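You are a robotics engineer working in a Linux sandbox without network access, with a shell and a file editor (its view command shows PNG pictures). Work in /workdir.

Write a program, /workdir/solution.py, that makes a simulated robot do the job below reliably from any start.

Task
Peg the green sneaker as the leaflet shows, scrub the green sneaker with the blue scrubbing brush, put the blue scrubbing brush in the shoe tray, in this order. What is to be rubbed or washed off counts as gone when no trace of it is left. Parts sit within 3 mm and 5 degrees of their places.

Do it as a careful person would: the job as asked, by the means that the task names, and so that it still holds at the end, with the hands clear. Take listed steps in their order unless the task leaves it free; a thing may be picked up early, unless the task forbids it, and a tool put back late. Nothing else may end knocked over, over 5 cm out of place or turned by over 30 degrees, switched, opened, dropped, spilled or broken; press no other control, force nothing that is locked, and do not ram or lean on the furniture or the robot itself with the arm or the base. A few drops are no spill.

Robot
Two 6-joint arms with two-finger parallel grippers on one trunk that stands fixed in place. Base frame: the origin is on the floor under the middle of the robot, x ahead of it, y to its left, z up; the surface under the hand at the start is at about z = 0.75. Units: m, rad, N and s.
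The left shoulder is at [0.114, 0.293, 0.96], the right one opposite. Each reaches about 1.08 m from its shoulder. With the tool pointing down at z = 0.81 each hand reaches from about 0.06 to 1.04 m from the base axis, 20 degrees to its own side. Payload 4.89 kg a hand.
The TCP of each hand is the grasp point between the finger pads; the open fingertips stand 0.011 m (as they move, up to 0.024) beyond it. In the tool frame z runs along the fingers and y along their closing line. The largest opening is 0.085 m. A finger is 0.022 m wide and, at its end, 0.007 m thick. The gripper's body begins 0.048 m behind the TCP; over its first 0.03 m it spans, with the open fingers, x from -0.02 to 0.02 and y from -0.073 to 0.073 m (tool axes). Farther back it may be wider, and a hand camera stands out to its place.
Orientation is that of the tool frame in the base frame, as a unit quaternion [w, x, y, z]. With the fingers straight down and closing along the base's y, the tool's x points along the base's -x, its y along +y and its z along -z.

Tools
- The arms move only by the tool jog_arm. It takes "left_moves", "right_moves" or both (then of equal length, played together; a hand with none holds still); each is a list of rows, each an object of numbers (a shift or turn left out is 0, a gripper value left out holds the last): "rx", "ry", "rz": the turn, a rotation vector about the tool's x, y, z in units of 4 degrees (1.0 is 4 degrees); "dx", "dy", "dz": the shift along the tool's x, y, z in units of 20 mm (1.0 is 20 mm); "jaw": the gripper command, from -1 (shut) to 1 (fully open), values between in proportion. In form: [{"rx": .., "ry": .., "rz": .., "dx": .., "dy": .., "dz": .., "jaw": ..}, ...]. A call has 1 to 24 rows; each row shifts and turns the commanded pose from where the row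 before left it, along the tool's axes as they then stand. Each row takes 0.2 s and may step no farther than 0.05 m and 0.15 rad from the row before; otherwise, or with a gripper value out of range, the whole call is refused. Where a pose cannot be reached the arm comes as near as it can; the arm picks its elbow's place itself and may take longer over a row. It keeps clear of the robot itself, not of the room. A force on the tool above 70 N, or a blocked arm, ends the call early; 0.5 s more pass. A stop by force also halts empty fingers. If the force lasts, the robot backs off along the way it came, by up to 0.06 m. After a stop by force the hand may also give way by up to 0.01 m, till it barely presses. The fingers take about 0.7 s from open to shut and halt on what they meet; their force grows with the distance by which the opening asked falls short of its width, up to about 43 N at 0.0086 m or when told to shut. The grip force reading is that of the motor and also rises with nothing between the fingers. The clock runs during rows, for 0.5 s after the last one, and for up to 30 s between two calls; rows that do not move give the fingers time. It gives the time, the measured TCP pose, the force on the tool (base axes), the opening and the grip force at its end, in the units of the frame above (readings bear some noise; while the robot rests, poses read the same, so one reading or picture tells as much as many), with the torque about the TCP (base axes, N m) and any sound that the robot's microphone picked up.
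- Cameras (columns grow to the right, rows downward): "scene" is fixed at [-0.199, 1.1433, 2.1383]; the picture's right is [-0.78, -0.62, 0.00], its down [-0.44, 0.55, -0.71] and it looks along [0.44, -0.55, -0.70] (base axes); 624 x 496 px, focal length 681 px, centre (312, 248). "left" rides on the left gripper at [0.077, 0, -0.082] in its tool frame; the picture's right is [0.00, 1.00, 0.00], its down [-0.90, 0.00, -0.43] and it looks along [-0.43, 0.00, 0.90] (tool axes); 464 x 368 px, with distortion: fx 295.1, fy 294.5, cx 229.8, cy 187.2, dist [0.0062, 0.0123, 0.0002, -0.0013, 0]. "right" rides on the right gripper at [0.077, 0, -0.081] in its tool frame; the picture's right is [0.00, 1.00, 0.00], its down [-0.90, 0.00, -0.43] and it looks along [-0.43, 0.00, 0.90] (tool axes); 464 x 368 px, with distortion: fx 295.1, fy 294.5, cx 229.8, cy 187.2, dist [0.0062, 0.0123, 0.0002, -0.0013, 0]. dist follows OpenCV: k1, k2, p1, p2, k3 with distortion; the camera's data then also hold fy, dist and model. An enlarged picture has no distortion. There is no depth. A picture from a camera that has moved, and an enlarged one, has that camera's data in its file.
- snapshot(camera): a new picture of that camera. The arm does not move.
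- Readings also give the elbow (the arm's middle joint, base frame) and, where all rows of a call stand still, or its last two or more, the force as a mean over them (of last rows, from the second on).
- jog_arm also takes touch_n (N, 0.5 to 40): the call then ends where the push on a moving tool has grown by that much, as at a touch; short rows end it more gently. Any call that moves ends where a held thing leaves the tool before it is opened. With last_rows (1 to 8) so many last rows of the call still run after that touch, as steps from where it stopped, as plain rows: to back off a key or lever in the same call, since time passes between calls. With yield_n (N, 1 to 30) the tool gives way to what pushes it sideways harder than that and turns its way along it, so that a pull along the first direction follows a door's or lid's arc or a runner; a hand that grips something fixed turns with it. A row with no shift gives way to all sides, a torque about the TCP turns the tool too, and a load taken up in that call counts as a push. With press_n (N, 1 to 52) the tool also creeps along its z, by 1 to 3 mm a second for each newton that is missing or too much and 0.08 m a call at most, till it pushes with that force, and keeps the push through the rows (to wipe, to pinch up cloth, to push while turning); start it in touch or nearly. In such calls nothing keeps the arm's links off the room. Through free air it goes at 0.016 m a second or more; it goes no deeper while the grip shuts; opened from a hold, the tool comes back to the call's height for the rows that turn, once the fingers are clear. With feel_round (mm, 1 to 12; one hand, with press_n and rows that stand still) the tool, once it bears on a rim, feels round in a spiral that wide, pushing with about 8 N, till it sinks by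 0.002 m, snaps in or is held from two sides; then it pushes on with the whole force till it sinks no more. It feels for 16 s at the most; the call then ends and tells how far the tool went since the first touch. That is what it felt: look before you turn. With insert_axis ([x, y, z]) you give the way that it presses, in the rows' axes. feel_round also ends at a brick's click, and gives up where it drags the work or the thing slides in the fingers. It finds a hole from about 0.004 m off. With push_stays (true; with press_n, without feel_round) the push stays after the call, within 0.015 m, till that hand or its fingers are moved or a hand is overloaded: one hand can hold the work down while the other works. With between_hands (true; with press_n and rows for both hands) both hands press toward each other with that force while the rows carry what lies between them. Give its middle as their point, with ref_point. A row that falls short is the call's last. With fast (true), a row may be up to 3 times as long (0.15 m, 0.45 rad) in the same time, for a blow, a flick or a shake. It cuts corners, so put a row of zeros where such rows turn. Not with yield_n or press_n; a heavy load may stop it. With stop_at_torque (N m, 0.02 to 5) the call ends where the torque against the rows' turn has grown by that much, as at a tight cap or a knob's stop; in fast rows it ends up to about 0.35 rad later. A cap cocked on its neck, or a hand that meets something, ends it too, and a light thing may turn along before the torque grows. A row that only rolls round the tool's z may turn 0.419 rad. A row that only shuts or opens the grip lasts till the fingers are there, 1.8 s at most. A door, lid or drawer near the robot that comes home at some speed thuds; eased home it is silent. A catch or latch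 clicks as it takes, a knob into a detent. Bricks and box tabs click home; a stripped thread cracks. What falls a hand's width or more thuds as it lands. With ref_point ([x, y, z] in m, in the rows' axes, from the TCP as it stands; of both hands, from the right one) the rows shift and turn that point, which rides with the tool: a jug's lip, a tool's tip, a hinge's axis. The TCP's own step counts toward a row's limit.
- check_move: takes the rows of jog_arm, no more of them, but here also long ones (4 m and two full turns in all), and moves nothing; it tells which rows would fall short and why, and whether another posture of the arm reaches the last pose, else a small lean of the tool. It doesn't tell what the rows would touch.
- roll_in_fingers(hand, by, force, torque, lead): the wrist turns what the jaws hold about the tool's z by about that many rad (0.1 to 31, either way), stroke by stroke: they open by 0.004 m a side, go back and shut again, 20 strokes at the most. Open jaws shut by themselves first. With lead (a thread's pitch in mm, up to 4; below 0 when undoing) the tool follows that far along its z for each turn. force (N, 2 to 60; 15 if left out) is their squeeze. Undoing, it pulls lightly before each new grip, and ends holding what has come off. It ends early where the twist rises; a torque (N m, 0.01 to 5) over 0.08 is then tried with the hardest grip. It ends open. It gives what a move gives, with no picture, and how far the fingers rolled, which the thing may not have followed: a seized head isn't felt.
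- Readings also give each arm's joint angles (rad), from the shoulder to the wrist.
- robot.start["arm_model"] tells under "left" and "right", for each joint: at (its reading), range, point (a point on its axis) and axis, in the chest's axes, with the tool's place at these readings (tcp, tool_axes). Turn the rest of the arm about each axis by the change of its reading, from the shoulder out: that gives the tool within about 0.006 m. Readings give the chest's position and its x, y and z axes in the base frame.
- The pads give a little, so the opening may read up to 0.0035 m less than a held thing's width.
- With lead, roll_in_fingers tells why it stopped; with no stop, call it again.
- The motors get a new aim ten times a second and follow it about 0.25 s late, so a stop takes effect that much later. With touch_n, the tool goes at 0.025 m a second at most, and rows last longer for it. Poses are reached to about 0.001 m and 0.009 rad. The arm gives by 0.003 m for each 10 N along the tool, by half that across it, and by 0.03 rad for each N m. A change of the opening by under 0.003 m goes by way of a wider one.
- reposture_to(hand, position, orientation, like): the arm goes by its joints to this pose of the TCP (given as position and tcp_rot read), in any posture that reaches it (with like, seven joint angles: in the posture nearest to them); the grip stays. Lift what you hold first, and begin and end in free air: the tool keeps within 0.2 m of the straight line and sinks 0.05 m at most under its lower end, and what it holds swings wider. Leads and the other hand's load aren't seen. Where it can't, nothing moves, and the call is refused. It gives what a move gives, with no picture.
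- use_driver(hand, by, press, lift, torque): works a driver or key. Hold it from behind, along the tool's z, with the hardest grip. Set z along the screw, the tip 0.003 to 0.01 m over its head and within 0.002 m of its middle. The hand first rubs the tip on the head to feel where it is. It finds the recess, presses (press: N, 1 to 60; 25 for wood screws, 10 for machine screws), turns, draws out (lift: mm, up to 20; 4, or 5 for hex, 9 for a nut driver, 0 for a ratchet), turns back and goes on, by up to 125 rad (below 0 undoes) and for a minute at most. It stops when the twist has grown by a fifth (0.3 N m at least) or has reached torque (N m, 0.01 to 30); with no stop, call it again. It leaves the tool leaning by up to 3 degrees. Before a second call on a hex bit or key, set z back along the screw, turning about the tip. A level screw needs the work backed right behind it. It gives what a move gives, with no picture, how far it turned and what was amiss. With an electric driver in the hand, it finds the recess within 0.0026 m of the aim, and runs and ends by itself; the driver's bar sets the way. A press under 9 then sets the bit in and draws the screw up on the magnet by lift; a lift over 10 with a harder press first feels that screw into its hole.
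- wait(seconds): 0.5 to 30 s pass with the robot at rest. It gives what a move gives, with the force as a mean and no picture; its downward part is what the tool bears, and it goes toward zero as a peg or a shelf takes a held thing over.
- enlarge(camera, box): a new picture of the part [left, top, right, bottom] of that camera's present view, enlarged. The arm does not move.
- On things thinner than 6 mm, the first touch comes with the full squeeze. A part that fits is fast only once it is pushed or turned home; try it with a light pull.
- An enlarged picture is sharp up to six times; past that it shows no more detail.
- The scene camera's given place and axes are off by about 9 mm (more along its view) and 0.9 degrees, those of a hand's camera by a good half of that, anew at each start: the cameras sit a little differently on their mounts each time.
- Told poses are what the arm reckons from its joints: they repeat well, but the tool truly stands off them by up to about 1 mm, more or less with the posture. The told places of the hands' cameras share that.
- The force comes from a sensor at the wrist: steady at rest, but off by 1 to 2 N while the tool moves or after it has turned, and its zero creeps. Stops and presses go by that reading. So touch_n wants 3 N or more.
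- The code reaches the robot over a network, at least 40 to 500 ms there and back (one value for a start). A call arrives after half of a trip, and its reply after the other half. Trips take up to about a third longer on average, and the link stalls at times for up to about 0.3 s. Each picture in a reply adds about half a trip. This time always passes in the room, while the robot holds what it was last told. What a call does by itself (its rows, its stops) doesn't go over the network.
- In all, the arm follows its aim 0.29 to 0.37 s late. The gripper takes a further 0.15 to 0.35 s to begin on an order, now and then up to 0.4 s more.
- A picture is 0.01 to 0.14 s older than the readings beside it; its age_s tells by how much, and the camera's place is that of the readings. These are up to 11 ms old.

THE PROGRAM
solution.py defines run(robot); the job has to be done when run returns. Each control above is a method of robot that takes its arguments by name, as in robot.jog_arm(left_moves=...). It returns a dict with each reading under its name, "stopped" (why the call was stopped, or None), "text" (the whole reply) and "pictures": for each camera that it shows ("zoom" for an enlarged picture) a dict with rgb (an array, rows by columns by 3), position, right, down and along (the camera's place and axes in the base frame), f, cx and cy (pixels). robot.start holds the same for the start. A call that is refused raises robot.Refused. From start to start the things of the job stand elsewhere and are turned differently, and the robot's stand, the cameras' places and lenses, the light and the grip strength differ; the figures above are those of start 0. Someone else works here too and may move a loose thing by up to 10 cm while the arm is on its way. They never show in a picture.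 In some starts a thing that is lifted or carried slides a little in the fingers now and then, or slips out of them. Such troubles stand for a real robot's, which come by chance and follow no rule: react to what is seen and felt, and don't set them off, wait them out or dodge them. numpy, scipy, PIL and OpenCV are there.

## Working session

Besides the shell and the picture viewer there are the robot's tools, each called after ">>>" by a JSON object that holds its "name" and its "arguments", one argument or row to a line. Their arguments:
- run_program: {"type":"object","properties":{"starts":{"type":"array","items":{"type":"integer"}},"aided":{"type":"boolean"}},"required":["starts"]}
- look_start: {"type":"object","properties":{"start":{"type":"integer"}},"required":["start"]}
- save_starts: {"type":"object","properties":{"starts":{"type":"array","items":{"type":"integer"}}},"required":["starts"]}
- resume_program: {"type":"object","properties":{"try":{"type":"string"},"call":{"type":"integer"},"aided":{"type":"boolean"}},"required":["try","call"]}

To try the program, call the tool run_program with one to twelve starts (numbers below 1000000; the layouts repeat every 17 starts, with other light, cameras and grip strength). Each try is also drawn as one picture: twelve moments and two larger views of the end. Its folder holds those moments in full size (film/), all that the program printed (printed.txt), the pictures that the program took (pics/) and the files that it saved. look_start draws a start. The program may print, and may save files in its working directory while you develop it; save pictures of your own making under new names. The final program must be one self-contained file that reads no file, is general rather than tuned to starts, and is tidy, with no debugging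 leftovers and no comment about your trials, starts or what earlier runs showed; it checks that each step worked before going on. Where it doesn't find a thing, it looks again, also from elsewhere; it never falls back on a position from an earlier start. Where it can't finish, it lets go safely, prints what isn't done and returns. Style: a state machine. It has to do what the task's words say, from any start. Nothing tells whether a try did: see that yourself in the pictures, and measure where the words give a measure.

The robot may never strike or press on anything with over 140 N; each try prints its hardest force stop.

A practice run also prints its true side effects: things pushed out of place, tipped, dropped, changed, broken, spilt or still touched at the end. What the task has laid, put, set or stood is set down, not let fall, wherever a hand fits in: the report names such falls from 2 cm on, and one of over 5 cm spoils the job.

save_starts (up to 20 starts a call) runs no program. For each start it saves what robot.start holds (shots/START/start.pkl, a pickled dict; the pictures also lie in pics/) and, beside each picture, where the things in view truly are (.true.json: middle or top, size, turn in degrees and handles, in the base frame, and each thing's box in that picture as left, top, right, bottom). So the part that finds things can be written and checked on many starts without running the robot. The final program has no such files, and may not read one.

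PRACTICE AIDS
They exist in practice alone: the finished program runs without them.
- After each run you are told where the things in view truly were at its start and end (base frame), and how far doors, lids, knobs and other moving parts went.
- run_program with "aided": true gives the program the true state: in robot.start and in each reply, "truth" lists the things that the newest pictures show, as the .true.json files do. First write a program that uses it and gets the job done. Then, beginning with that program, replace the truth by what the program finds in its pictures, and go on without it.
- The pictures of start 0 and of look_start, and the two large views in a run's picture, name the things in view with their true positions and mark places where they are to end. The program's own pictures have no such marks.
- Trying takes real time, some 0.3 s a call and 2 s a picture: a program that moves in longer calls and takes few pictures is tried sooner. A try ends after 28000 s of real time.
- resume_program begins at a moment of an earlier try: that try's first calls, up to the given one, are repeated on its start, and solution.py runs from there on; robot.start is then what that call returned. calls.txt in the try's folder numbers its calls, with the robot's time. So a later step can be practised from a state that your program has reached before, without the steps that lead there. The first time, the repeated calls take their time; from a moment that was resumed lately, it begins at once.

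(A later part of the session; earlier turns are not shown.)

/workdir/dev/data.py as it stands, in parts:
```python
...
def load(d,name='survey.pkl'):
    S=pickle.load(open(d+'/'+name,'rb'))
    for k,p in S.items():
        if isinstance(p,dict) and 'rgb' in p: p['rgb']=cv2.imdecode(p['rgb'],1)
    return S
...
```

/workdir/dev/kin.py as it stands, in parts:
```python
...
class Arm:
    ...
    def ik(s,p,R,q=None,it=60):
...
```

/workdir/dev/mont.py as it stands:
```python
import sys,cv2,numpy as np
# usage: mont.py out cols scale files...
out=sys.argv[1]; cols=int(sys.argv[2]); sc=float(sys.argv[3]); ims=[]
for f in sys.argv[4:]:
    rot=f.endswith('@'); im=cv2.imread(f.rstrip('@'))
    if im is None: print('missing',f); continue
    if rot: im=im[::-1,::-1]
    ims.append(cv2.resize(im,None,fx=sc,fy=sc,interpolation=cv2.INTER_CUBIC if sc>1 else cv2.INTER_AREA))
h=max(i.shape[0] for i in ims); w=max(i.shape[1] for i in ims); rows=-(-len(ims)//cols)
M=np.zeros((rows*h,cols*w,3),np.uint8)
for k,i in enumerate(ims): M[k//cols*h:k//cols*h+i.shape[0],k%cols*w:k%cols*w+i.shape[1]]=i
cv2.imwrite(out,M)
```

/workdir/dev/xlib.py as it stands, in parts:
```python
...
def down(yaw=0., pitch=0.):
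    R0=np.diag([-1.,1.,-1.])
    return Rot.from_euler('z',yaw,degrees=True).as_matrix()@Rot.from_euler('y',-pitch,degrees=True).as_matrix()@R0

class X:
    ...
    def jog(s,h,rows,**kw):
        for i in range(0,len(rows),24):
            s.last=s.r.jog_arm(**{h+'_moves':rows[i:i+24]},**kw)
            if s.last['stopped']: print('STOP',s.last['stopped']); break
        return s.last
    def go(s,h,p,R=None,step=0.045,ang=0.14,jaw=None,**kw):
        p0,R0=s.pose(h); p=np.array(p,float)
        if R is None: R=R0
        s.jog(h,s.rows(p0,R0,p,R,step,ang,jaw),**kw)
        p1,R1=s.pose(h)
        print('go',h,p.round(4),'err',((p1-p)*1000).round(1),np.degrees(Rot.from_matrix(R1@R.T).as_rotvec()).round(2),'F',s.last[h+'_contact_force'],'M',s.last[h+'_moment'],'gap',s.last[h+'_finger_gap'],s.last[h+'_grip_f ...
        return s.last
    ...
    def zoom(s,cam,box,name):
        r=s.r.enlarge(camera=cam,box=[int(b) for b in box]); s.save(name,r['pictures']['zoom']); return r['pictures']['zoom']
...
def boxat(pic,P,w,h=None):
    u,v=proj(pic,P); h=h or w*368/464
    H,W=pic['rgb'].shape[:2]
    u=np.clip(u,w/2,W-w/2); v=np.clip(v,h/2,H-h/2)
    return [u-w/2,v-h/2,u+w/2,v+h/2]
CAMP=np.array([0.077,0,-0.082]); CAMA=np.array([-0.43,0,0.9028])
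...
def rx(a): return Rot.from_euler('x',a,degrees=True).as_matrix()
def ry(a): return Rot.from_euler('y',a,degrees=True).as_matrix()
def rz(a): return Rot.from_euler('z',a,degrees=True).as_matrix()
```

View /tmp/m.png

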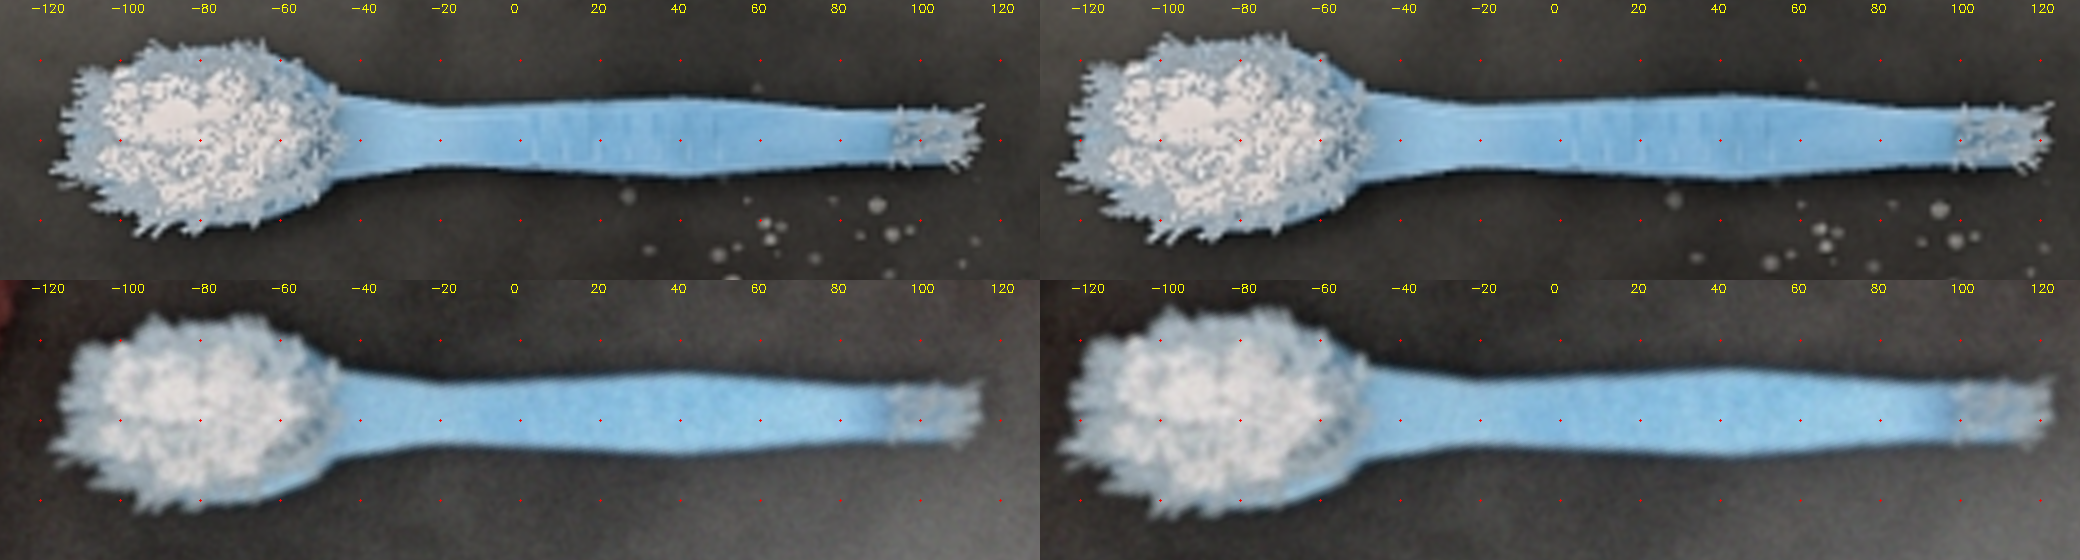

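View /tmp/m2.png

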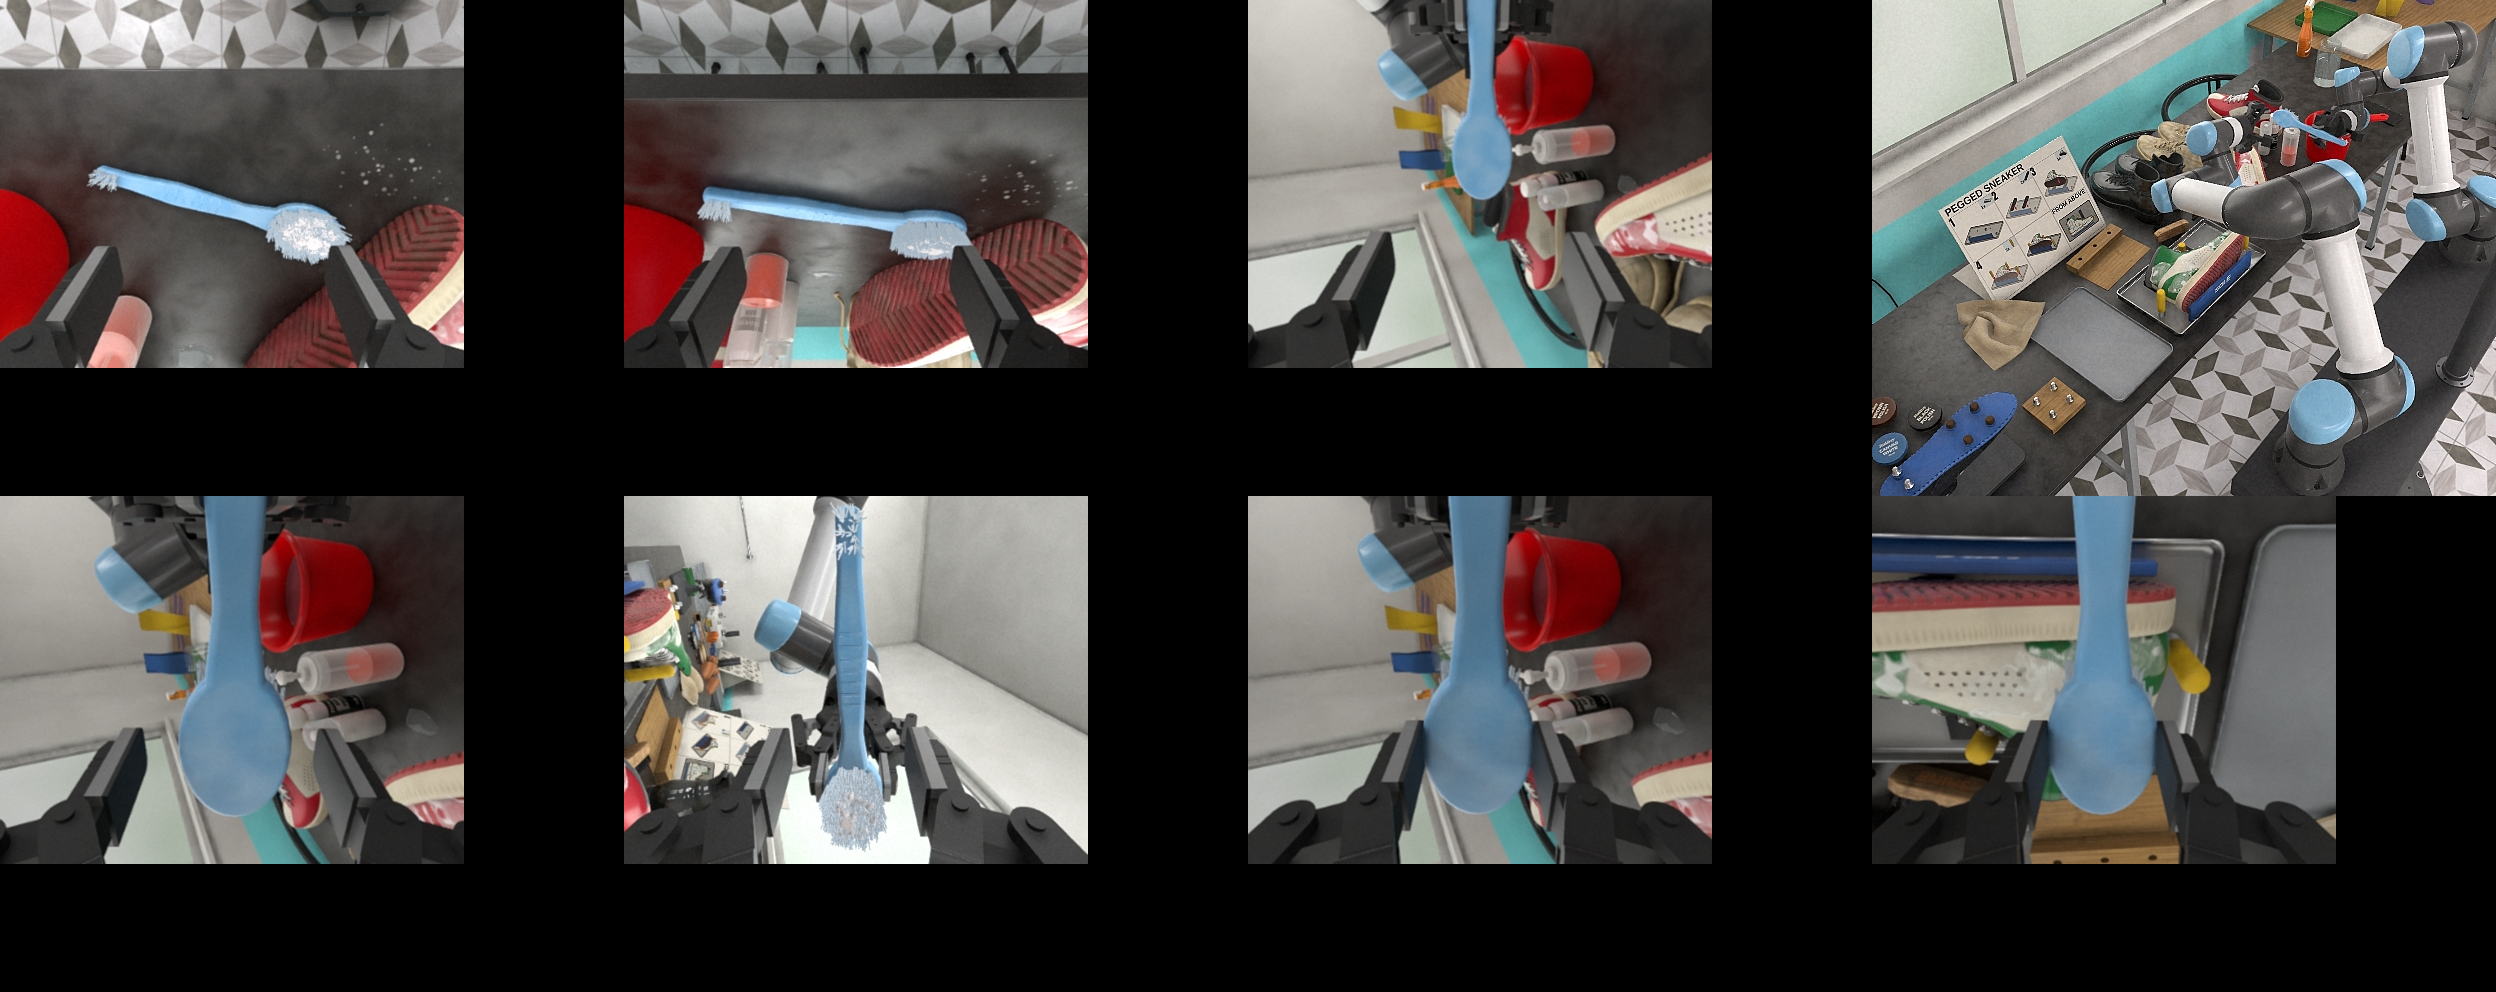

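```bash
cd /workdir/dev; cat > t13.py <<'E'
from kin import *
from xlib import *
st=pickle.load(open('/workdir/shots/0/start.pkl','rb')); L=Arm(st,'left')
np.set_printoptions(precision=2,suppress=True,linewidth=150)
for c in [(0.656,-0.026),(0.615,-0.035),(0.551,0.167),(0.665,0.165)]:
    for sx,sy,h,a,b in [(130,-40,85,a,b) for a in (25,35,45) for b in (0,20)]+[(-135,-40,65,-45,0),(50,-20,95,0,30)]:
        S=rz(-90); R=S@ry(a)@rx(-b)@down(90); p=np.array([*c,0.772])+S@np.array([sx,sy,h])/1000-0.042*R[:,2]
        q,e=L.ik(p,R,L.ik(p,down(0))[0]); print(c,sx,a,b,q,round(e,4))
E
python3 t13.py
cat > e1.py <<'E'
def run(robot):
    import io,contextlib,sys
    x=X(robot); h='left'; B='blue scrubbing brush'; S=rz(-90); O=np.array([0.613,0.116,0.772]); out=sys.stdout
    def pose(s,stroke=0,lift=0):
        sx,sy,hh,a,b,off=s; R=S@ry(a)@rx(-b)@down(90)
        return O+S@np.array([sx,sy,hh])/1000+R@np.array([stroke,off,-42-lift])/1000,R
    def see(name):
        p=x.pose(h)[0]; x.go(h,[p[0],p[1],0.97])
        for k,(sx,roll) in enumerate(((-0.09,-20),(0.08,15))):
            T=O+S@[sx,-0.01,0.08]; R=rx(roll)@down(0,-15); x.go(h,T-R@(CAMP+0.24*CAMA+np.array([0,0.1*np.sign(sx),0])-0.03*np.array([-0.9,0,-0.43])),R); r=robot.snapshot(camera=h); x.zoom(h,boxat(r['pictures'][h],T,230,184),name+str(k))
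        print([(t['name'][:9],t['centre'],t['yaw'],t['tilt']) for t in r['truth'] if t['name'] in(B,'green sneaker')],x.last['t'],file=out)
        x.go(h,O+[0,0,0.2],down(0))
    # x,y,h,lean toward toe,lean toward laces,brush centre offset toward heel
    lanes=[[(-136,-42,64,-42,0,-16),(-128,-42,71,-30,0,-12),(-115,-42,76,-17,0,-5),(-95,-42,80,-8,0,0),(-55,-42,86,-7,0,0),(0,-42,97,-13,0,0),(35,-42,105,-7,8,0),(60,-42,107,0,8,0),(95,-42,103,13,12,0),(118,-40,94,27,10,5),(131,-39,82,40,5,10)],
           [(125,-31,87,30,25,5),(95,-29,97,12,28,0),(60,-25,99,2,28,0),(25,-20,98,-5,22,0),(0,-8,91,-5,18,0),(-30,-8,89,-5,8,0),(-70,-12,85,-7,3,0)],
           [(-85,30,83,-8,0,0),(-105,30,77,-19,0,0),(-120,30,71,-32,0,-4),(-130,29,62,-45,0,-8),(-136,28,54,-52,0,-12)]]
    for k in range(3):
      with contextlib.redirect_stdout(io.StringIO()):
        for lane in lanes:
            L=np.array(lane,float); s=np.r_[0,np.cumsum(np.hypot(np.linalg.norm(np.diff(L[:,:3],axis=0),axis=1),1.0*np.diff(L[:,3])))]
            n=int(np.ceil(s[-1]/12)); t=np.r_[[0]*4,np.linspace(0,s[-1],4*n),[s[-1]]*4]; st=np.array([np.interp(t,s,c) for c in L.T]).T
            p,R=pose(L[0],0,40); x.go(h,[p[0],p[1],max(p[2],0.93)],R); x.go(h,*pose(L[0],0,12)); x.go(h,*pose(L[0],0,-10),step=0.005,touch_n=3)
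            p0,R0=pose(L[0]); print('touch',(R0.T@(x.pose(h)[0]-p0)*1000).round(1),file=out)
            rows=[]; P=[]
            for i,q in enumerate(st):
                p,R=pose(q,[15,0,-15,0][i%4]); rows+=x.rows(p0,R0,p,R); p0,R0=p,R; P.append((p,R))
            for i in range(0,len(rows),24):
                r=x.jog(h,rows[i:i+24],press_n=6); p,R=P[min(i+23,len(P)-1)]
                if k==0 or r['stopped']: print('  ',st[min(i+23,len(P)-1)][:2].round(),(R.T@(x.pose(h)[0]-p)*1000).round(1),(R.T@r['left_contact_force']).round(1),r['t'],r['stopped'],file=out)
            p,R=x.pose(h); x.go(h,p-0.03*R[:,2]); x.go(h,[*x.pose(h)[0][:2],0.94])
        see('w%d'%k)
E
cat xlib.py e1.py > ../solution.py
```

```text
(0.656, -0.026) 130 25 0 [0.75 1.19 0.   0.32 1.2  1.89 0.8 ] 0.0001
(0.656, -0.026) 130 25 20 [ 0.61  1.95  0.    0.03 -1.15  1.65  0.87] 0.7936
(0.656, -0.026) 130 35 0 [0.78 1.6  0.   0.03 0.55 1.99 0.87] 0.2892
(0.656, -0.026) 130 35 20 [ 0.65  1.95  0.    0.03 -1.15  1.76  0.99] 0.7547
(0.656, -0.026) 130 45 0 [ 0.81  1.95  0.    0.03 -1.15  2.21  1.13] 0.752
(0.656, -0.026) 130 45 20 [ 0.68  1.95  0.    0.03 -1.15  1.84  1.11] 0.7121
(0.656, -0.026) -135 -45 0 [-0.04  0.47  0.    1.95  2.38  0.79 -0.06] 0.0001
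(0.656, -0.026) 50 0 30 [0.45 1.12 0.   0.42 1.06 1.35 0.4 ] 0.0
(0.615, -0.035) 130 25 0 [0.79 1.09 0.   0.52 1.28 1.87 0.84] 0.0
(0.615, -0.035) 130 25 20 [ 0.65  1.95  0.    0.03 -1.15  1.63  0.89] 0.7894
(0.615, -0.035) 130 35 0 [0.82 1.45 0.   0.03 0.77 1.97 0.91] 0.1255
(0.615, -0.035) 130 35 20 [ 0.69  1.95  0.    0.03 -1.15  1.75  1.02] 0.7496
(0.615, -0.035) 130 45 0 [ 0.85  1.95  0.    0.03 -1.15  2.18  1.16] 0.7454
(0.615, -0.035) 130 45 20 [ 0.72  1.95  0.    0.03 -1.15  1.83  1.13] 0.7064
(0.615, -0.035) -135 -45 0 [-0.03  0.41  0.    2.07  2.45  0.79 -0.04] 0.0001
(0.615, -0.035) 50 0 30 [0.48 0.99 0.   0.68 1.19 1.34 0.43] 0.0
(0.551, 0.167) 130 25 0 [0.64 0.54 0.   1.51 1.78 1.92 0.69] 0.0
(0.551, 0.167) 130 25 20 [0.55 0.7  0.   1.23 1.4  1.73 0.67] 0.0
(0.551, 0.167) 130 35 0 [0.69 0.63 0.   1.39 1.61 2.03 0.79] 0.0
(0.551, 0.167) 130 35 20 [0.6  0.79 0.   1.09 1.24 1.83 0.8 ] 0.0001
(0.551, 0.167) 130 45 0 [0.73 0.74 0.   1.26 1.41 2.13 0.9 ] 0.0
(0.551, 0.167) 130 45 20 [0.64 0.9  0.   0.95 1.06 1.91 0.92] 0.0
(0.551, 0.167) -135 -45 0 [-0.48  0.21  0.    2.21  1.99  0.89 -0.63] 0.0
(0.551, 0.167) 50 0 30 [0.26 0.56 0.   1.43 1.48 1.44 0.23] 0.0
(0.665, 0.165) 130 25 0 [0.55 0.73 0.   1.21 1.69 1.94 0.6 ] 0.0
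(0.665, 0.165) 130 25 20 [0.48 0.94 0.   0.79 1.21 1.77 0.61] 0.0001
(0.665, 0.165) 130 35 0 [0.6  0.82 0.   1.07 1.52 2.06 0.69] 0.0
(0.665, 0.165) 130 35 20 [0.52 1.06 0.   0.59 1.02 1.87 0.73] 0.0
(0.665, 0.165) 130 45 0 [0.64 0.93 0.   0.92 1.31 2.17 0.81] 0.0
(0.665, 0.165) 130 45 20 [0.56 1.24 0.   0.28 0.75 1.96 0.87] 0.0
(0.665, 0.165) -135 -45 0 [-0.38  0.44  0.    1.9   1.99  0.85 -0.51] 0.0001
(0.665, 0.165) 50 0 30 [0.23 0.81 0.   0.99 1.29 1.46 0.2 ] 0.0
```

>>> {"name": "resume_program", "arguments": {
  "try": "runs/010_start0",
  "call": 144,
  "aided": true
}}

```text
start 0: the program ran to its end; ended at 433 s after 102 calls; force stops 0; side effects: scrub brush is still touched; picture: runs/013_start0/film.png
truly, at the start (base frame, m): scrubbing cradle middle [0.615, 0.115, 0.779], turned -90.0 degrees; rest bar middle [0.789, 0.208, 0.763], turned 5.0 degrees; rest bar middle [0.842, 0.213, 0.763], turned 5.0 degrees; holding peg middle [0.888, 0.283, 0.802], turned -85.0 degrees; holding peg middle [0.894, 0.218, 0.802], turned -85.0 degrees; holding peg middle [0.9, 0.153, 0.802], turned -85.0 degrees; green sneaker middle [0.66, 0.446, 0.804], turned 0.0 degrees; blue scrubbing brush middle [0.575, -0.393, 0.765], turned -106.0 degrees; new stud middle [0.578, 0.623, 0.776], turned -90.0 degrees; shoe tray middle [0.66, 0.445, 0.756], turned -90.0 degrees; new stud middle [0.632, 0.623, 0.776], turned -90.0 degrees; worn stud middle [0.593, 0.813, 0.91], turned -90.0 degrees; new stud middle [0.578, 0.677, 0.776], turned -90.0 degrees
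truly, at the end (base frame, m): scrubbing cradle middle [0.615, 0.115, 0.779], turned -90.0 degrees; rest bar middle [0.614, 0.064, 0.763], turned 90.0 degrees; rest bar middle [0.614, 0.215, 0.763], turned 91.0 degrees; holding peg middle [0.56, -0.049, 0.8], turned -87.0 degrees; holding peg middle [0.661, 0.108, 0.801], turned 129.0 degrees; holding peg middle [0.592, 0.278, 0.8], turned -115.0 degrees; green sneaker middle [0.611, 0.109, 0.821], turned -96.0 degrees; blue scrubbing brush middle [0.534, 0.118, 0.958], turned 179.0 degrees; shoe tray top [0.659, 0.447, 0.754], turned -90.0 degrees; black-bristled shoe brush middle [0.781, 0.02, 0.768], turned -108.0 degrees; soap pump middle [0.699, -0.498, 0.912], slid to -0.0 (shut 0.0, open 0.01); pump top middle [0.698, -0.494, 0.823], turned -90.0 degrees; peg board middle [0.843, 0.213, 0.763], turned -85.0 degrees; right red sneaker middle [0.735, -0.246, 0.801], turned -41.0 degrees; brass wire brush middle [0.772, -0.151, 0.76], turned -83.0 degrees; soap pump bottle middle [0.698, -0.494, 0.813], turned -90.0 degrees
truly, parts that move: soap pump slides from 0 (shut) to 10 (open) mm: -0 at the start, -0 to -0 on the way, -0 at the end
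touch [-0.4 -0.2 -0.9]
   [-96. -42.] [-1.9 -0.7 -1.4] [-3.9  1.3 -6.9] 203.8 None
   [-26. -42.] [-1.3 -0.6 -1.1] [-1.  -0.4 -3.4] 209.3 None
   [ 42. -42.] [-1.9 -1.6  1.9] [-2.9 -0.5 -4. ] 214.8 None
   [107. -41.] [-1.6 -3.1  3.8] [-1.9  0.5 -3.7] 220.4 None
   [131. -39.] [-1.  -5.  -2.3] [-1.8 -1.8 -4.7] 224.3 None
touch [-0.1 -0.1  4.2]
   [ 77. -27.] [-1.8  3.   5.4] [-3.3 -0.3 -5.9] 235.7 None
   [ 10. -13.] [-0.2  2.4 -0.1] [-2.4 -1.7 -5.7] 241.2 None
   [-58. -11.] [-0.6  2.4  0.6] [-1.8 -0.4 -5.5] 246.8 None
   [-70. -12.] [-0.4  3.   1.4] [-1.8  0.8 -4.9] 249.1 None
touch [ 0.4 -0.8  1.3]
   [-125.   30.] [-0.6  2.1  3.7] [-2.8 -0.5 -5.6] 260.3 None
   [-136.   28.] [-1.1  1.3  3.8] [-3.3 -6.1 -3. ] 263.4 None
[('green sne', [0.611, 0.108, 0.821], -95.0, 90), ('blue scru', [0.563, -0.1, 0.968], -174.0, 152)] 271.2
touch [-0.5  1.   0.2]
touch [ 0.4 -0.4  6.8]
touch [-0.3 -0.1  1.1]
[('green sne', [0.611, 0.108, 0.821], -96.0, 90), ('blue scru', [0.561, -0.099, 0.97], -174.0, 151)] 351.1
touch [0.  0.3 1. ]
touch [-0.3 -0.1  7.5]
touch [0.4 0.3 1.3]
[('green sne', [0.611, 0.109, 0.821], -96.0, 90), ('blue scru', [0.561, -0.099, 0.971], -175.0, 152)] 431.0
```

```bash
cd /workdir; python3 dev/mont.py /tmp/m.png 3 1.4 runs/013_start0/w[012]0.png runs/013_start0/w[012]1.png
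```

```text
(no output)
```

View /tmp/m.png

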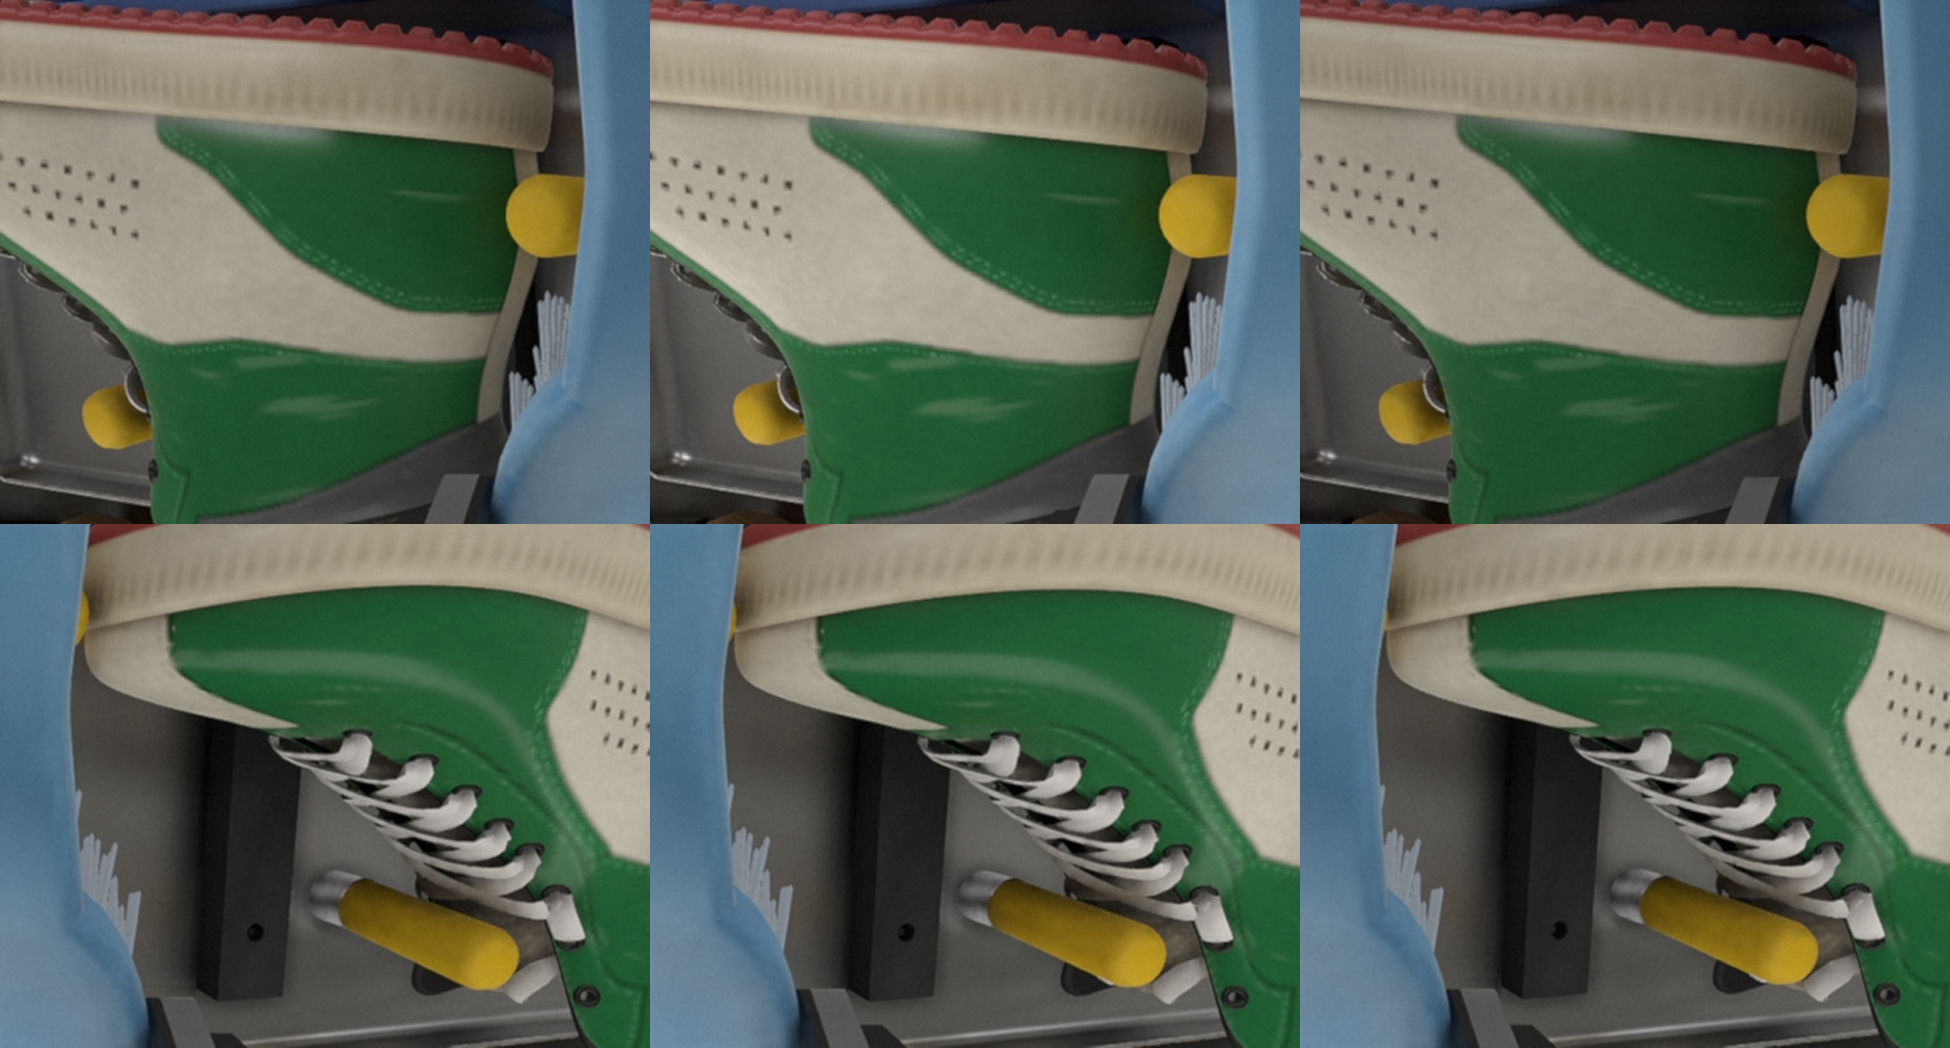

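```bash
cd /workdir/dev; python3 - <<'E'
s=open('e1.py').read()
a=s.index("    lanes=[["); b=s.index("    for k in range(3):")
s=s[:a]+'''    lanes=[[(-100,-42,80,-10,0,0),(-115,-42,76,-17,0,-3),(-128,-42,71,-28,0,-8),(-132,-42,68,-33,0,-8)],
           [(-85,30,83,-8,0,0),(-105,30,77,-19,0,0),(-120,30,71,-32,0,-2),(-127,29,65,-40,0,-4)],
           [(85,-38,103,8,14,0),(105,-38,98,19,14,0),(119,-38,92,28,12,-3)],
           [(95,-30,98,12,20,0),(60,-28,101,2,20,0),(25,-22,99,-5,17,0),(0,-10,92,-5,14,0),(-30,-8,89,-5,8,0),(-70,-12,85,-7,3,0)],
           [(-95,-42,80,-8,0,0),(-55,-42,86,-7,0,0),(0,-42,97,-13,0,0),(35,-42,105,-7,8,0),(60,-42,107,0,8,0),(80,-42,105,8,10,0)]]
'''+s[b:]
s=s.replace("range(3):","range(2):").replace("press_n=6","press_n=3")
s=s.replace("if k==0 or r['stopped']: print(","tt=[(t['centre'],t['yaw'],t['tilt']) for t in robot.snapshot(camera=h)['truth'] if t['name']=='green sneaker']\n                print(tt,")
s=s.replace("x.go(h,*pose(L[0],0,12));","x.go(h,*pose(L[0],0,12)); print('free',(R.T@x.last['left_contact_force']).round(1),end=' ',file=out);")
open('e1.py','w').write(s)
E
cat xlib.py e1.py > ../solution.py
```

```text
(no output)
```

>>> {"name": "resume_program", "arguments": {
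  "try": "runs/010_start0",
  "call": 144,
  "aided": true
}}

```text
start 0: the program ran to its end; ended at 375 s after 106 calls; force stops 0; side effects: scrub brush is still touched; picture: runs/014_start0/film.png
truly, at the start (base frame, m): scrubbing cradle middle [0.615, 0.115, 0.779], turned -90.0 degrees; rest bar middle [0.789, 0.208, 0.763], turned 5.0 degrees; rest bar middle [0.842, 0.213, 0.763], turned 5.0 degrees; holding peg middle [0.888, 0.283, 0.802], turned -85.0 degrees; holding peg middle [0.894, 0.218, 0.802], turned -85.0 degrees; holding peg middle [0.9, 0.153, 0.802], turned -85.0 degrees; green sneaker middle [0.66, 0.446, 0.804], turned 0.0 degrees; blue scrubbing brush middle [0.575, -0.393, 0.765], turned -106.0 degrees; new stud middle [0.578, 0.623, 0.776], turned -90.0 degrees; shoe tray middle [0.66, 0.445, 0.756], turned -90.0 degrees; new stud middle [0.632, 0.623, 0.776], turned -90.0 degrees; worn stud middle [0.593, 0.813, 0.91], turned -90.0 degrees; new stud middle [0.578, 0.677, 0.776], turned -90.0 degrees
truly, at the end (base frame, m): scrubbing cradle middle [0.615, 0.115, 0.779], turned -90.0 degrees; rest bar middle [0.614, 0.064, 0.763], turned 90.0 degrees; rest bar middle [0.615, 0.215, 0.763], turned 90.0 degrees; holding peg middle [0.56, -0.049, 0.8], turned -87.0 degrees; holding peg middle [0.66, 0.11, 0.801], turned 132.0 degrees; holding peg middle [0.592, 0.28, 0.801], turned -121.0 degrees; green sneaker middle [0.611, 0.12, 0.822], turned -95.0 degrees; blue scrubbing brush middle [0.534, 0.116, 0.957], turned 179.0 degrees; shoe tray top [0.659, 0.447, 0.754], turned -90.0 degrees; black-bristled shoe brush middle [0.781, 0.02, 0.768], turned -108.0 degrees; soap pump middle [0.699,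 -0.498, 0.912], slid to -0.0 (shut 0.0, open 0.01); pump top middle [0.698, -0.494, 0.823], turned -90.0 degrees; peg board middle [0.843, 0.213, 0.763], turned -85.0 degrees; right red sneaker middle [0.735, -0.246, 0.801], turned -41.0 degrees; brass wire brush middle [0.772, -0.151, 0.76], turned -83.0 degrees; soap pump bottle middle [0.698, -0.494, 0.813], turned -90.0 degrees
truly, parts that move: soap pump slides from 0 (shut) to 10 (open) mm: -0 at the start, -0 to -0 on the way, -0 at the end
2.  -42.] [-0.8  1.   0. ] [-1.7  0.4 -2.2] 202.8 None
free [-0.1 -0.4  0.5] touch [-0.3 -0.2 -4.5]
[([0.613, 0.116, 0.822], -90.0, 89)]    [-127.   29.] [-0.2 -1.1 -2.9] [-1.5 -0.6 -4.1] 214.2 None
[([0.613, 0.116, 0.822], -90.0, 89)]    [-127.   29.] [-0.1 -0.9 -2.9] [-1.   0.9 -0.8] 215.9 None
free [-0.2  0.1 -0.6] touch [0.  0.4 0.1]
[([0.616, 0.11, 0.822], -94.0, 89)]    [119. -38.] [-0.8  0.2 -1.2] [-1.4 -1.4 -2.9] 228.1 None
free [-0.  -0.2 -0.2] touch [ 0.3 -0.2  1.6]
[([0.615, 0.11, 0.822], -94.0, 89)]    [ 42. -25.] [-0.5  0.4  0.3] [-2.1 -0.4 -4.5] 239.7 None
[([0.615, 0.11, 0.822], -94.0, 89)]    [-24.  -8.] [-1.   0.4 -2.1] [-1.5 -0.8 -3.7] 245.3 None
[([0.615, 0.11, 0.822], -94.0, 89)]    [-70. -12.] [-0.7  0.3  0.2] [-1.2  0.1 -2.4] 250.2 None
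free [0.2 0.4 0. ] touch [-0.2 -0.1 -2.9]
[([0.615, 0.11, 0.822], -94.0, 89)]    [-41. -42.] [-0.2  0.7 -3.6] [-0.4  0.2 -0.3] 261.2 None
[([0.614, 0.11, 0.822], -94.0, 89)]    [ 26. -42.] [0.  0.9 0.5] [-1.   0.1 -0.7] 266.9 None
[([0.613, 0.109, 0.822], -95.0, 89)]    [ 80. -42.] [-0.6 -0.2  2.4] [-1.9 -0.2 -2.4] 272.5 None
[('green sne', [0.613, 0.109, 0.821], -95.0, 89), ('blue scru', [0.56, -0.098, 0.962], -175.0, 156)] 281.2
free [-0.   0.1 -0.7] touch [-0.7 -0.2 -0.3]
[([0.613, 0.109, 0.821], -95.0, 89)]    [-132.  -42.] [-0.7  1.3  0.2] [-2.2 -0.1 -2. ] 292.8 None
free [-0.4 -0.2  0.1] touch [-0.9 -0.2 -1.4]
[([0.613, 0.109, 0.821], -95.0, 90)]    [-127.   29.] [-1.   1.4 -0.1] [-1.9 -0.3 -3.4] 304.3 None
[([0.613, 0.109, 0.821], -95.0, 90)]    [-127.   29.] [-0.8  1.2  0.1] [-1.8 -0.  -2.2] 305.9 None
free [ 0.5 -0.4  0.2] touch [-0.2  0.3  2.2]
[([0.612, 0.109, 0.821], -95.0, 90)]    [119. -38.] [-0.7 -1.   0.4] [-1.3 -1.2 -2.4] 320.2 None
free [-0.2  0.  -0.2] touch [0.2 0.  3.5]
[([0.61, 0.119, 0.822], -95.0, 89)]    [ 42. -25.] [ 0.2 -0.8  2.3] [-2.3 -4.6 -2.8] 331.7 None
[([0.61, 0.122, 0.821], -95.0, 89)]    [-24.  -8.] [-0.1  1.3 -1. ] [-1.2 -0.3 -2.9] 337.4 None
[([0.61, 0.121, 0.822], -95.0, 89)]    [-70. -12.] [-1.   0.6 -1.5] [-1.1  0.3 -2.6] 342.3 None
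free [-0.1  0.4  0.4] touch [-0.9 -0.7 -4.6]
[([0.61, 0.121, 0.822], -95.0, 89)]    [-41. -42.] [-0.8 -0.1 -3.8] [-1.   0.3 -0.2] 353.1 None
[([0.61, 0.121, 0.821], -95.0, 89)]    [ 26. -42.] [-1.  0. -1.] [-1.3  0.3 -1.2] 358.8 None
[([0.611, 0.12, 0.821], -95.0, 89)]    [ 80. -42.] [-1.7 -1.   5.2] [-2.  -0.1 -2.8] 364.4 None
[('green sne', [0.611, 0.12, 0.822], -95.0, 89), ('blue scru', [0.561, -0.099, 0.967], -174.0, 152)] 373.1
```

```bash
cd /workdir; python3 dev/mont.py /tmp/m.png 2 1.4 runs/014_start0/w[01]0.png runs/014_start0/w[01]1.png
```

```text
(no output)
```

View /tmp/m.png

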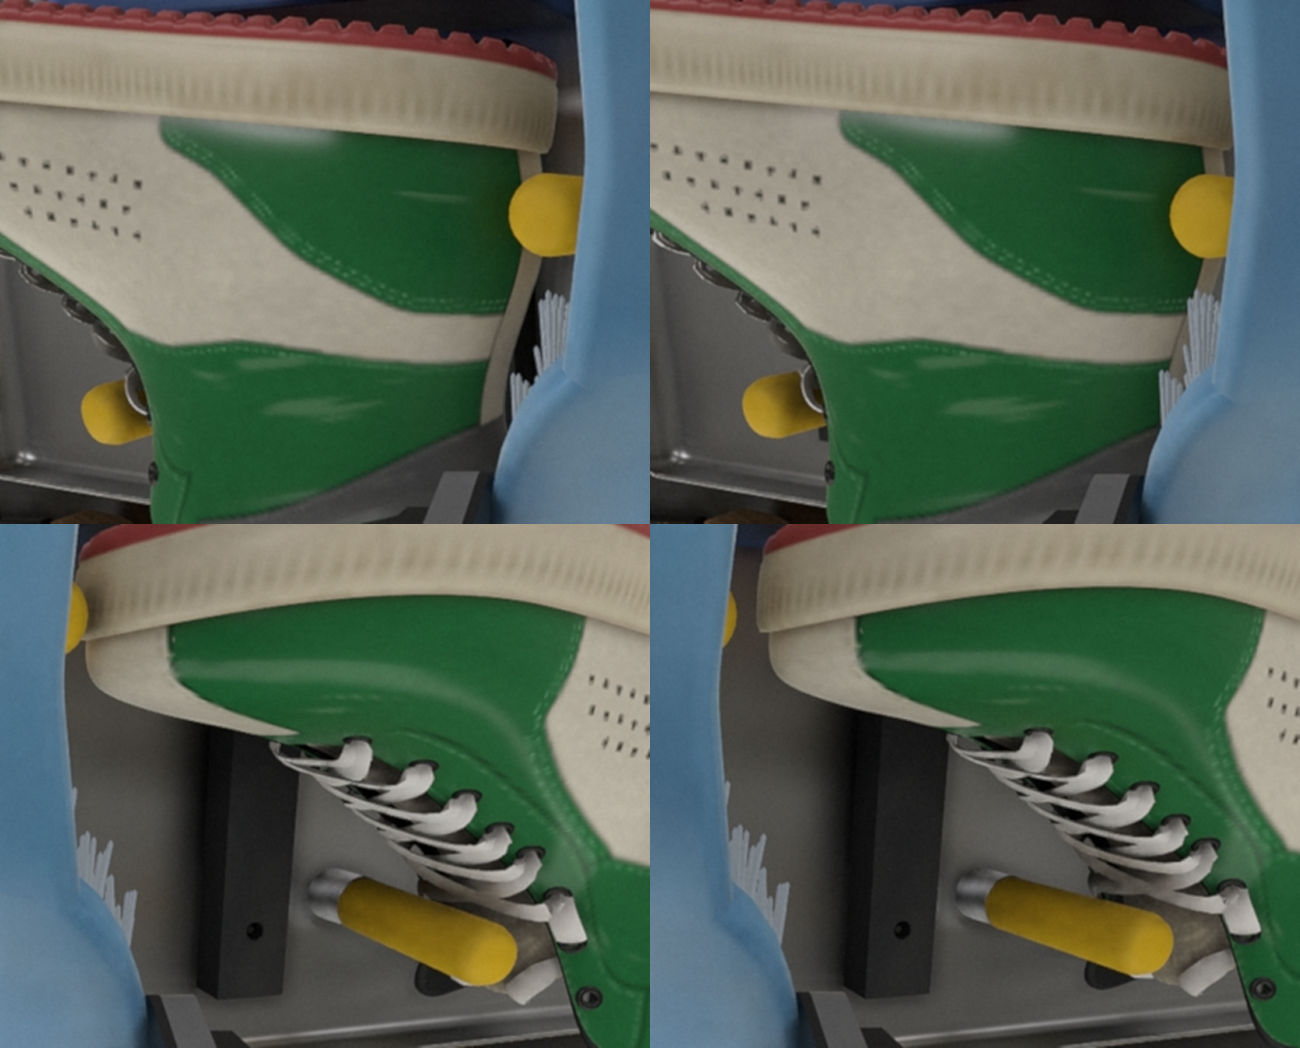

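```bash
cd /workdir/dev; python3 - <<'E'
s=open('e1.py').read()
a=s.index("    lanes=[[")
s=s[:a]+'''    lanes=[([(45,-42,106,-3,8,0),(60,-42,107,0,8,0),(85,-38,103,8,14,0),(105,-38,98,19,14,0),(119,-38,92,28,12,-3)],1,2.5,1),
           ([(0,-10,92,-5,14,0),(25,-22,99,-5,17,0),(60,-28,101,2,20,0),(90,-30,98,10,20,0)],1,2.5,1),
           ([(35,-42,105,-7,8,0),(0,-42,97,-13,0,0),(-55,-42,86,-7,0,0),(-100,-42,80,-10,0,0)],1,3,0),
           ([(-100,-42,80,-10,0,0),(-115,-42,76,-17,0,-3),(-128,-42,71,-28,0,-8),(-132,-42,68,-33,0,-8)],0,3,0),
           ([(-85,30,83,-8,0,0),(-105,30,77,-19,0,0),(-120,30,71,-32,0,-2),(-127,29,65,-40,0,-4)],0,3,1)]
    with contextlib.redirect_stdout(io.StringIO()):
        for k,(lane,lw,F,look_) in enumerate(lanes):
            L=np.array(lane,float); s=np.r_[0,np.cumsum(np.hypot(np.linalg.norm(np.diff(L[:,:3],axis=0),axis=1),1.0*np.diff(L[:,3])))]
            n=int(np.ceil(s[-1]/12)); t=np.r_[[0]*4,np.linspace(0,s[-1],4*n),[s[-1]]*4]; st=np.array([np.interp(t,s,c) for c in L.T]).T
            p,R=pose(L[0],0,40); x.go(h,[p[0],p[1],max(p[2],0.93)],R); x.go(h,*pose(L[0],0,10)); x.go(h,*pose(L[0],0,-10),step=0.003,touch_n=3)
            p0,R0=pose(L[0]); print('touch',(R0.T@(x.pose(h)[0]-p0)*1000).round(1),file=out)
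            rows=[]; P=[]
            for i,q in enumerate(st):
                q=q.copy(); q[5]+=lw*[10,0,-10,0][i%4]
                p,R=pose(q,(1-lw)*[15,0,-15,0][i%4]); rows+=x.rows(p0,R0,p,R); p0,R0=p,R; P.append((p,R))
            for i in range(0,len(rows),24):
                r=x.jog(h,rows[i:i+24],press_n=F); p,R=P[min(i+23,len(P)-1)]
                tt=[(t['centre'],t['yaw'],t['tilt']) for t in robot.snapshot(camera=h)['truth'] if t['name']=='green sneaker']
                print(tt,st[min(i+23,len(P)-1)][:2].round(),(R.T@(x.pose(h)[0]-p)*1000).round(1),(R.T@r['left_contact_force']).round(1),r['t'],r['stopped'],file=out)
            p,R=x.pose(h); x.go(h,p-0.03*R[:,2]); x.go(h,[*x.pose(h)[0][:2],0.94])
            if look_: see('w%d'%k)
'''
open('e1.py','w').write(s)
E
cat xlib.py e1.py > ../solution.py
```

```text
(no output)
```

>>> {"name": "resume_program", "arguments": {
  "try": "runs/010_start0",
  "call": 144,
  "aided": true
}}

```text
start 0: the program ran to its end; ended at 297 s after 69 calls; force stops 0; side effects: scrub brush is still touched; picture: runs/015_start0/film.png
truly, at the start (base frame, m): scrubbing cradle middle [0.615, 0.115, 0.779], turned -90.0 degrees; rest bar middle [0.789, 0.208, 0.763], turned 5.0 degrees; rest bar middle [0.842, 0.213, 0.763], turned 5.0 degrees; holding peg middle [0.888, 0.283, 0.802], turned -85.0 degrees; holding peg middle [0.894, 0.218, 0.802], turned -85.0 degrees; holding peg middle [0.9, 0.153, 0.802], turned -85.0 degrees; green sneaker middle [0.66, 0.446, 0.804], turned 0.0 degrees; blue scrubbing brush middle [0.575, -0.393, 0.765], turned -106.0 degrees; new stud middle [0.578, 0.623, 0.776], turned -90.0 degrees; shoe tray middle [0.66, 0.445, 0.756], turned -90.0 degrees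; new stud middle [0.632, 0.623, 0.776], turned -90.0 degrees; worn stud middle [0.593, 0.813, 0.91], turned -90.0 degrees; new stud middle [0.578, 0.677, 0.776], turned -90.0 degrees
truly, at the end (base frame, m): scrubbing cradle middle [0.615, 0.115, 0.779], turned -90.0 degrees; rest bar middle [0.615, 0.064, 0.763], turned 90.0 degrees; rest bar middle [0.615, 0.215, 0.763], turned 90.0 degrees; holding peg middle [0.56, -0.049, 0.8], turned -87.0 degrees; holding peg middle [0.66, 0.11, 0.801], turned 134.0 degrees; holding peg middle [0.592, 0.278, 0.8], turned -115.0 degrees; green sneaker middle [0.614, 0.113, 0.822], turned -93.0 degrees; blue scrubbing brush middle [0.535, 0.114, 0.945], turned 180.0 degrees; shoe tray top [0.659, 0.447, 0.754], turned -90.0 degrees; black-bristled shoe brush middle [0.781, 0.02, 0.768], turned -108.0 degrees; soap pump middle [0.699, -0.498, 0.912], slid to -0.0 (shut 0.0, open 0.01); pump top middle [0.698, -0.494, 0.823], turned -90.0 degrees; peg board middle [0.843, 0.213, 0.763], turned -85.0 degrees; right red sneaker middle [0.735, -0.246, 0.801], turned -41.0 degrees; brass wire brush middle [0.772, -0.151, 0.76], turned -83.0 degrees; soap pump bottle middle [0.698, -0.494, 0.813], turned -90.0 degrees
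truly, parts that move: soap pump slides from 0 (shut) to 10 (open) mm: -0 at the start, -0 to -0 on the way, -0 at the end
touch [-0.6  0.2  0. ]
[([0.616, 0.111, 0.821], -94.0, 90)] [ 99. -38.] [-0.  -1.6 -0. ] [ 0.8 -2.3 -4.2] 203.5 None
[([0.616, 0.111, 0.822], -94.0, 89)] [119. -38.] [-0.5 -0.9 -0.5] [-0.2 -3.1 -3.6] 206.8 None
[('green sne', [0.616, 0.111, 0.822], -94.0, 89), ('blue scru', [0.557, -0.096, 0.957], -177.0, 159)] 215.3
touch [ 0.2 -0.8 -1.5]
[([0.616, 0.112, 0.822], -94.0, 89)] [ 48. -26.] [ 0.3 -2.   0.1] [-0.4 -4.5 -0.7] 226.8 None
[([0.616, 0.112, 0.822], -95.0, 89)] [ 90. -30.] [0.4 0.  1. ] [-0.1 -2.1 -2.9] 231.6 None
[('green sne', [0.616, 0.112, 0.822], -95.0, 89), ('blue scru', [0.56, -0.097, 0.958], -176.0, 159)] 241.1
touch [ 0.7  0.3 -0.3]
[([0.615, 0.113, 0.822], -93.0, 89)] [-19. -42.] [ 0.6 -0.4 -3.7] [ 0.7 -2.6 -3.1] 253.5 None
[([0.614, 0.113, 0.822], -93.0, 89)] [-88. -42.] [ 0.4  0.6 -2. ] [ 0.2 -1.8 -1.9] 259.2 None
[([0.614, 0.113, 0.822], -93.0, 89)] [-100.  -42.] [ 0.7 -0.3 -1. ] [-0.  -2.4 -2.9] 261.7 None
touch [-0.4  0.6 -0.8]
[([0.614, 0.113, 0.822], -93.0, 89)] [-132.  -42.] [-0.5  0.5 -1.2] [-1.9 -0.1 -1.5] 272.8 None
touch [ 0.2  0.6 -2.9]
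[([0.614, 0.113, 0.822], -93.0, 89)] [-127.   29.] [-0.4  0.1 -2.2] [-3.   0.3 -4. ] 284.3 None
[([0.614, 0.113, 0.822], -93.0, 89)] [-127.   29.] [ 0.1 -0.4 -2.2] [-1.9  1.2 -2.8] 285.9 None
[('green sne', [0.614, 0.113, 0.822], -93.0, 89), ('blue scru', [0.561, -0.096, 0.957], -176.0, 158)] 294.3
```

```bash
cd /workdir; python3 dev/mont.py /tmp/m.png 3 1.2 runs/015_start0/w[014]0.png runs/015_start0/w[014]1.png
```

```text
(no output)
```

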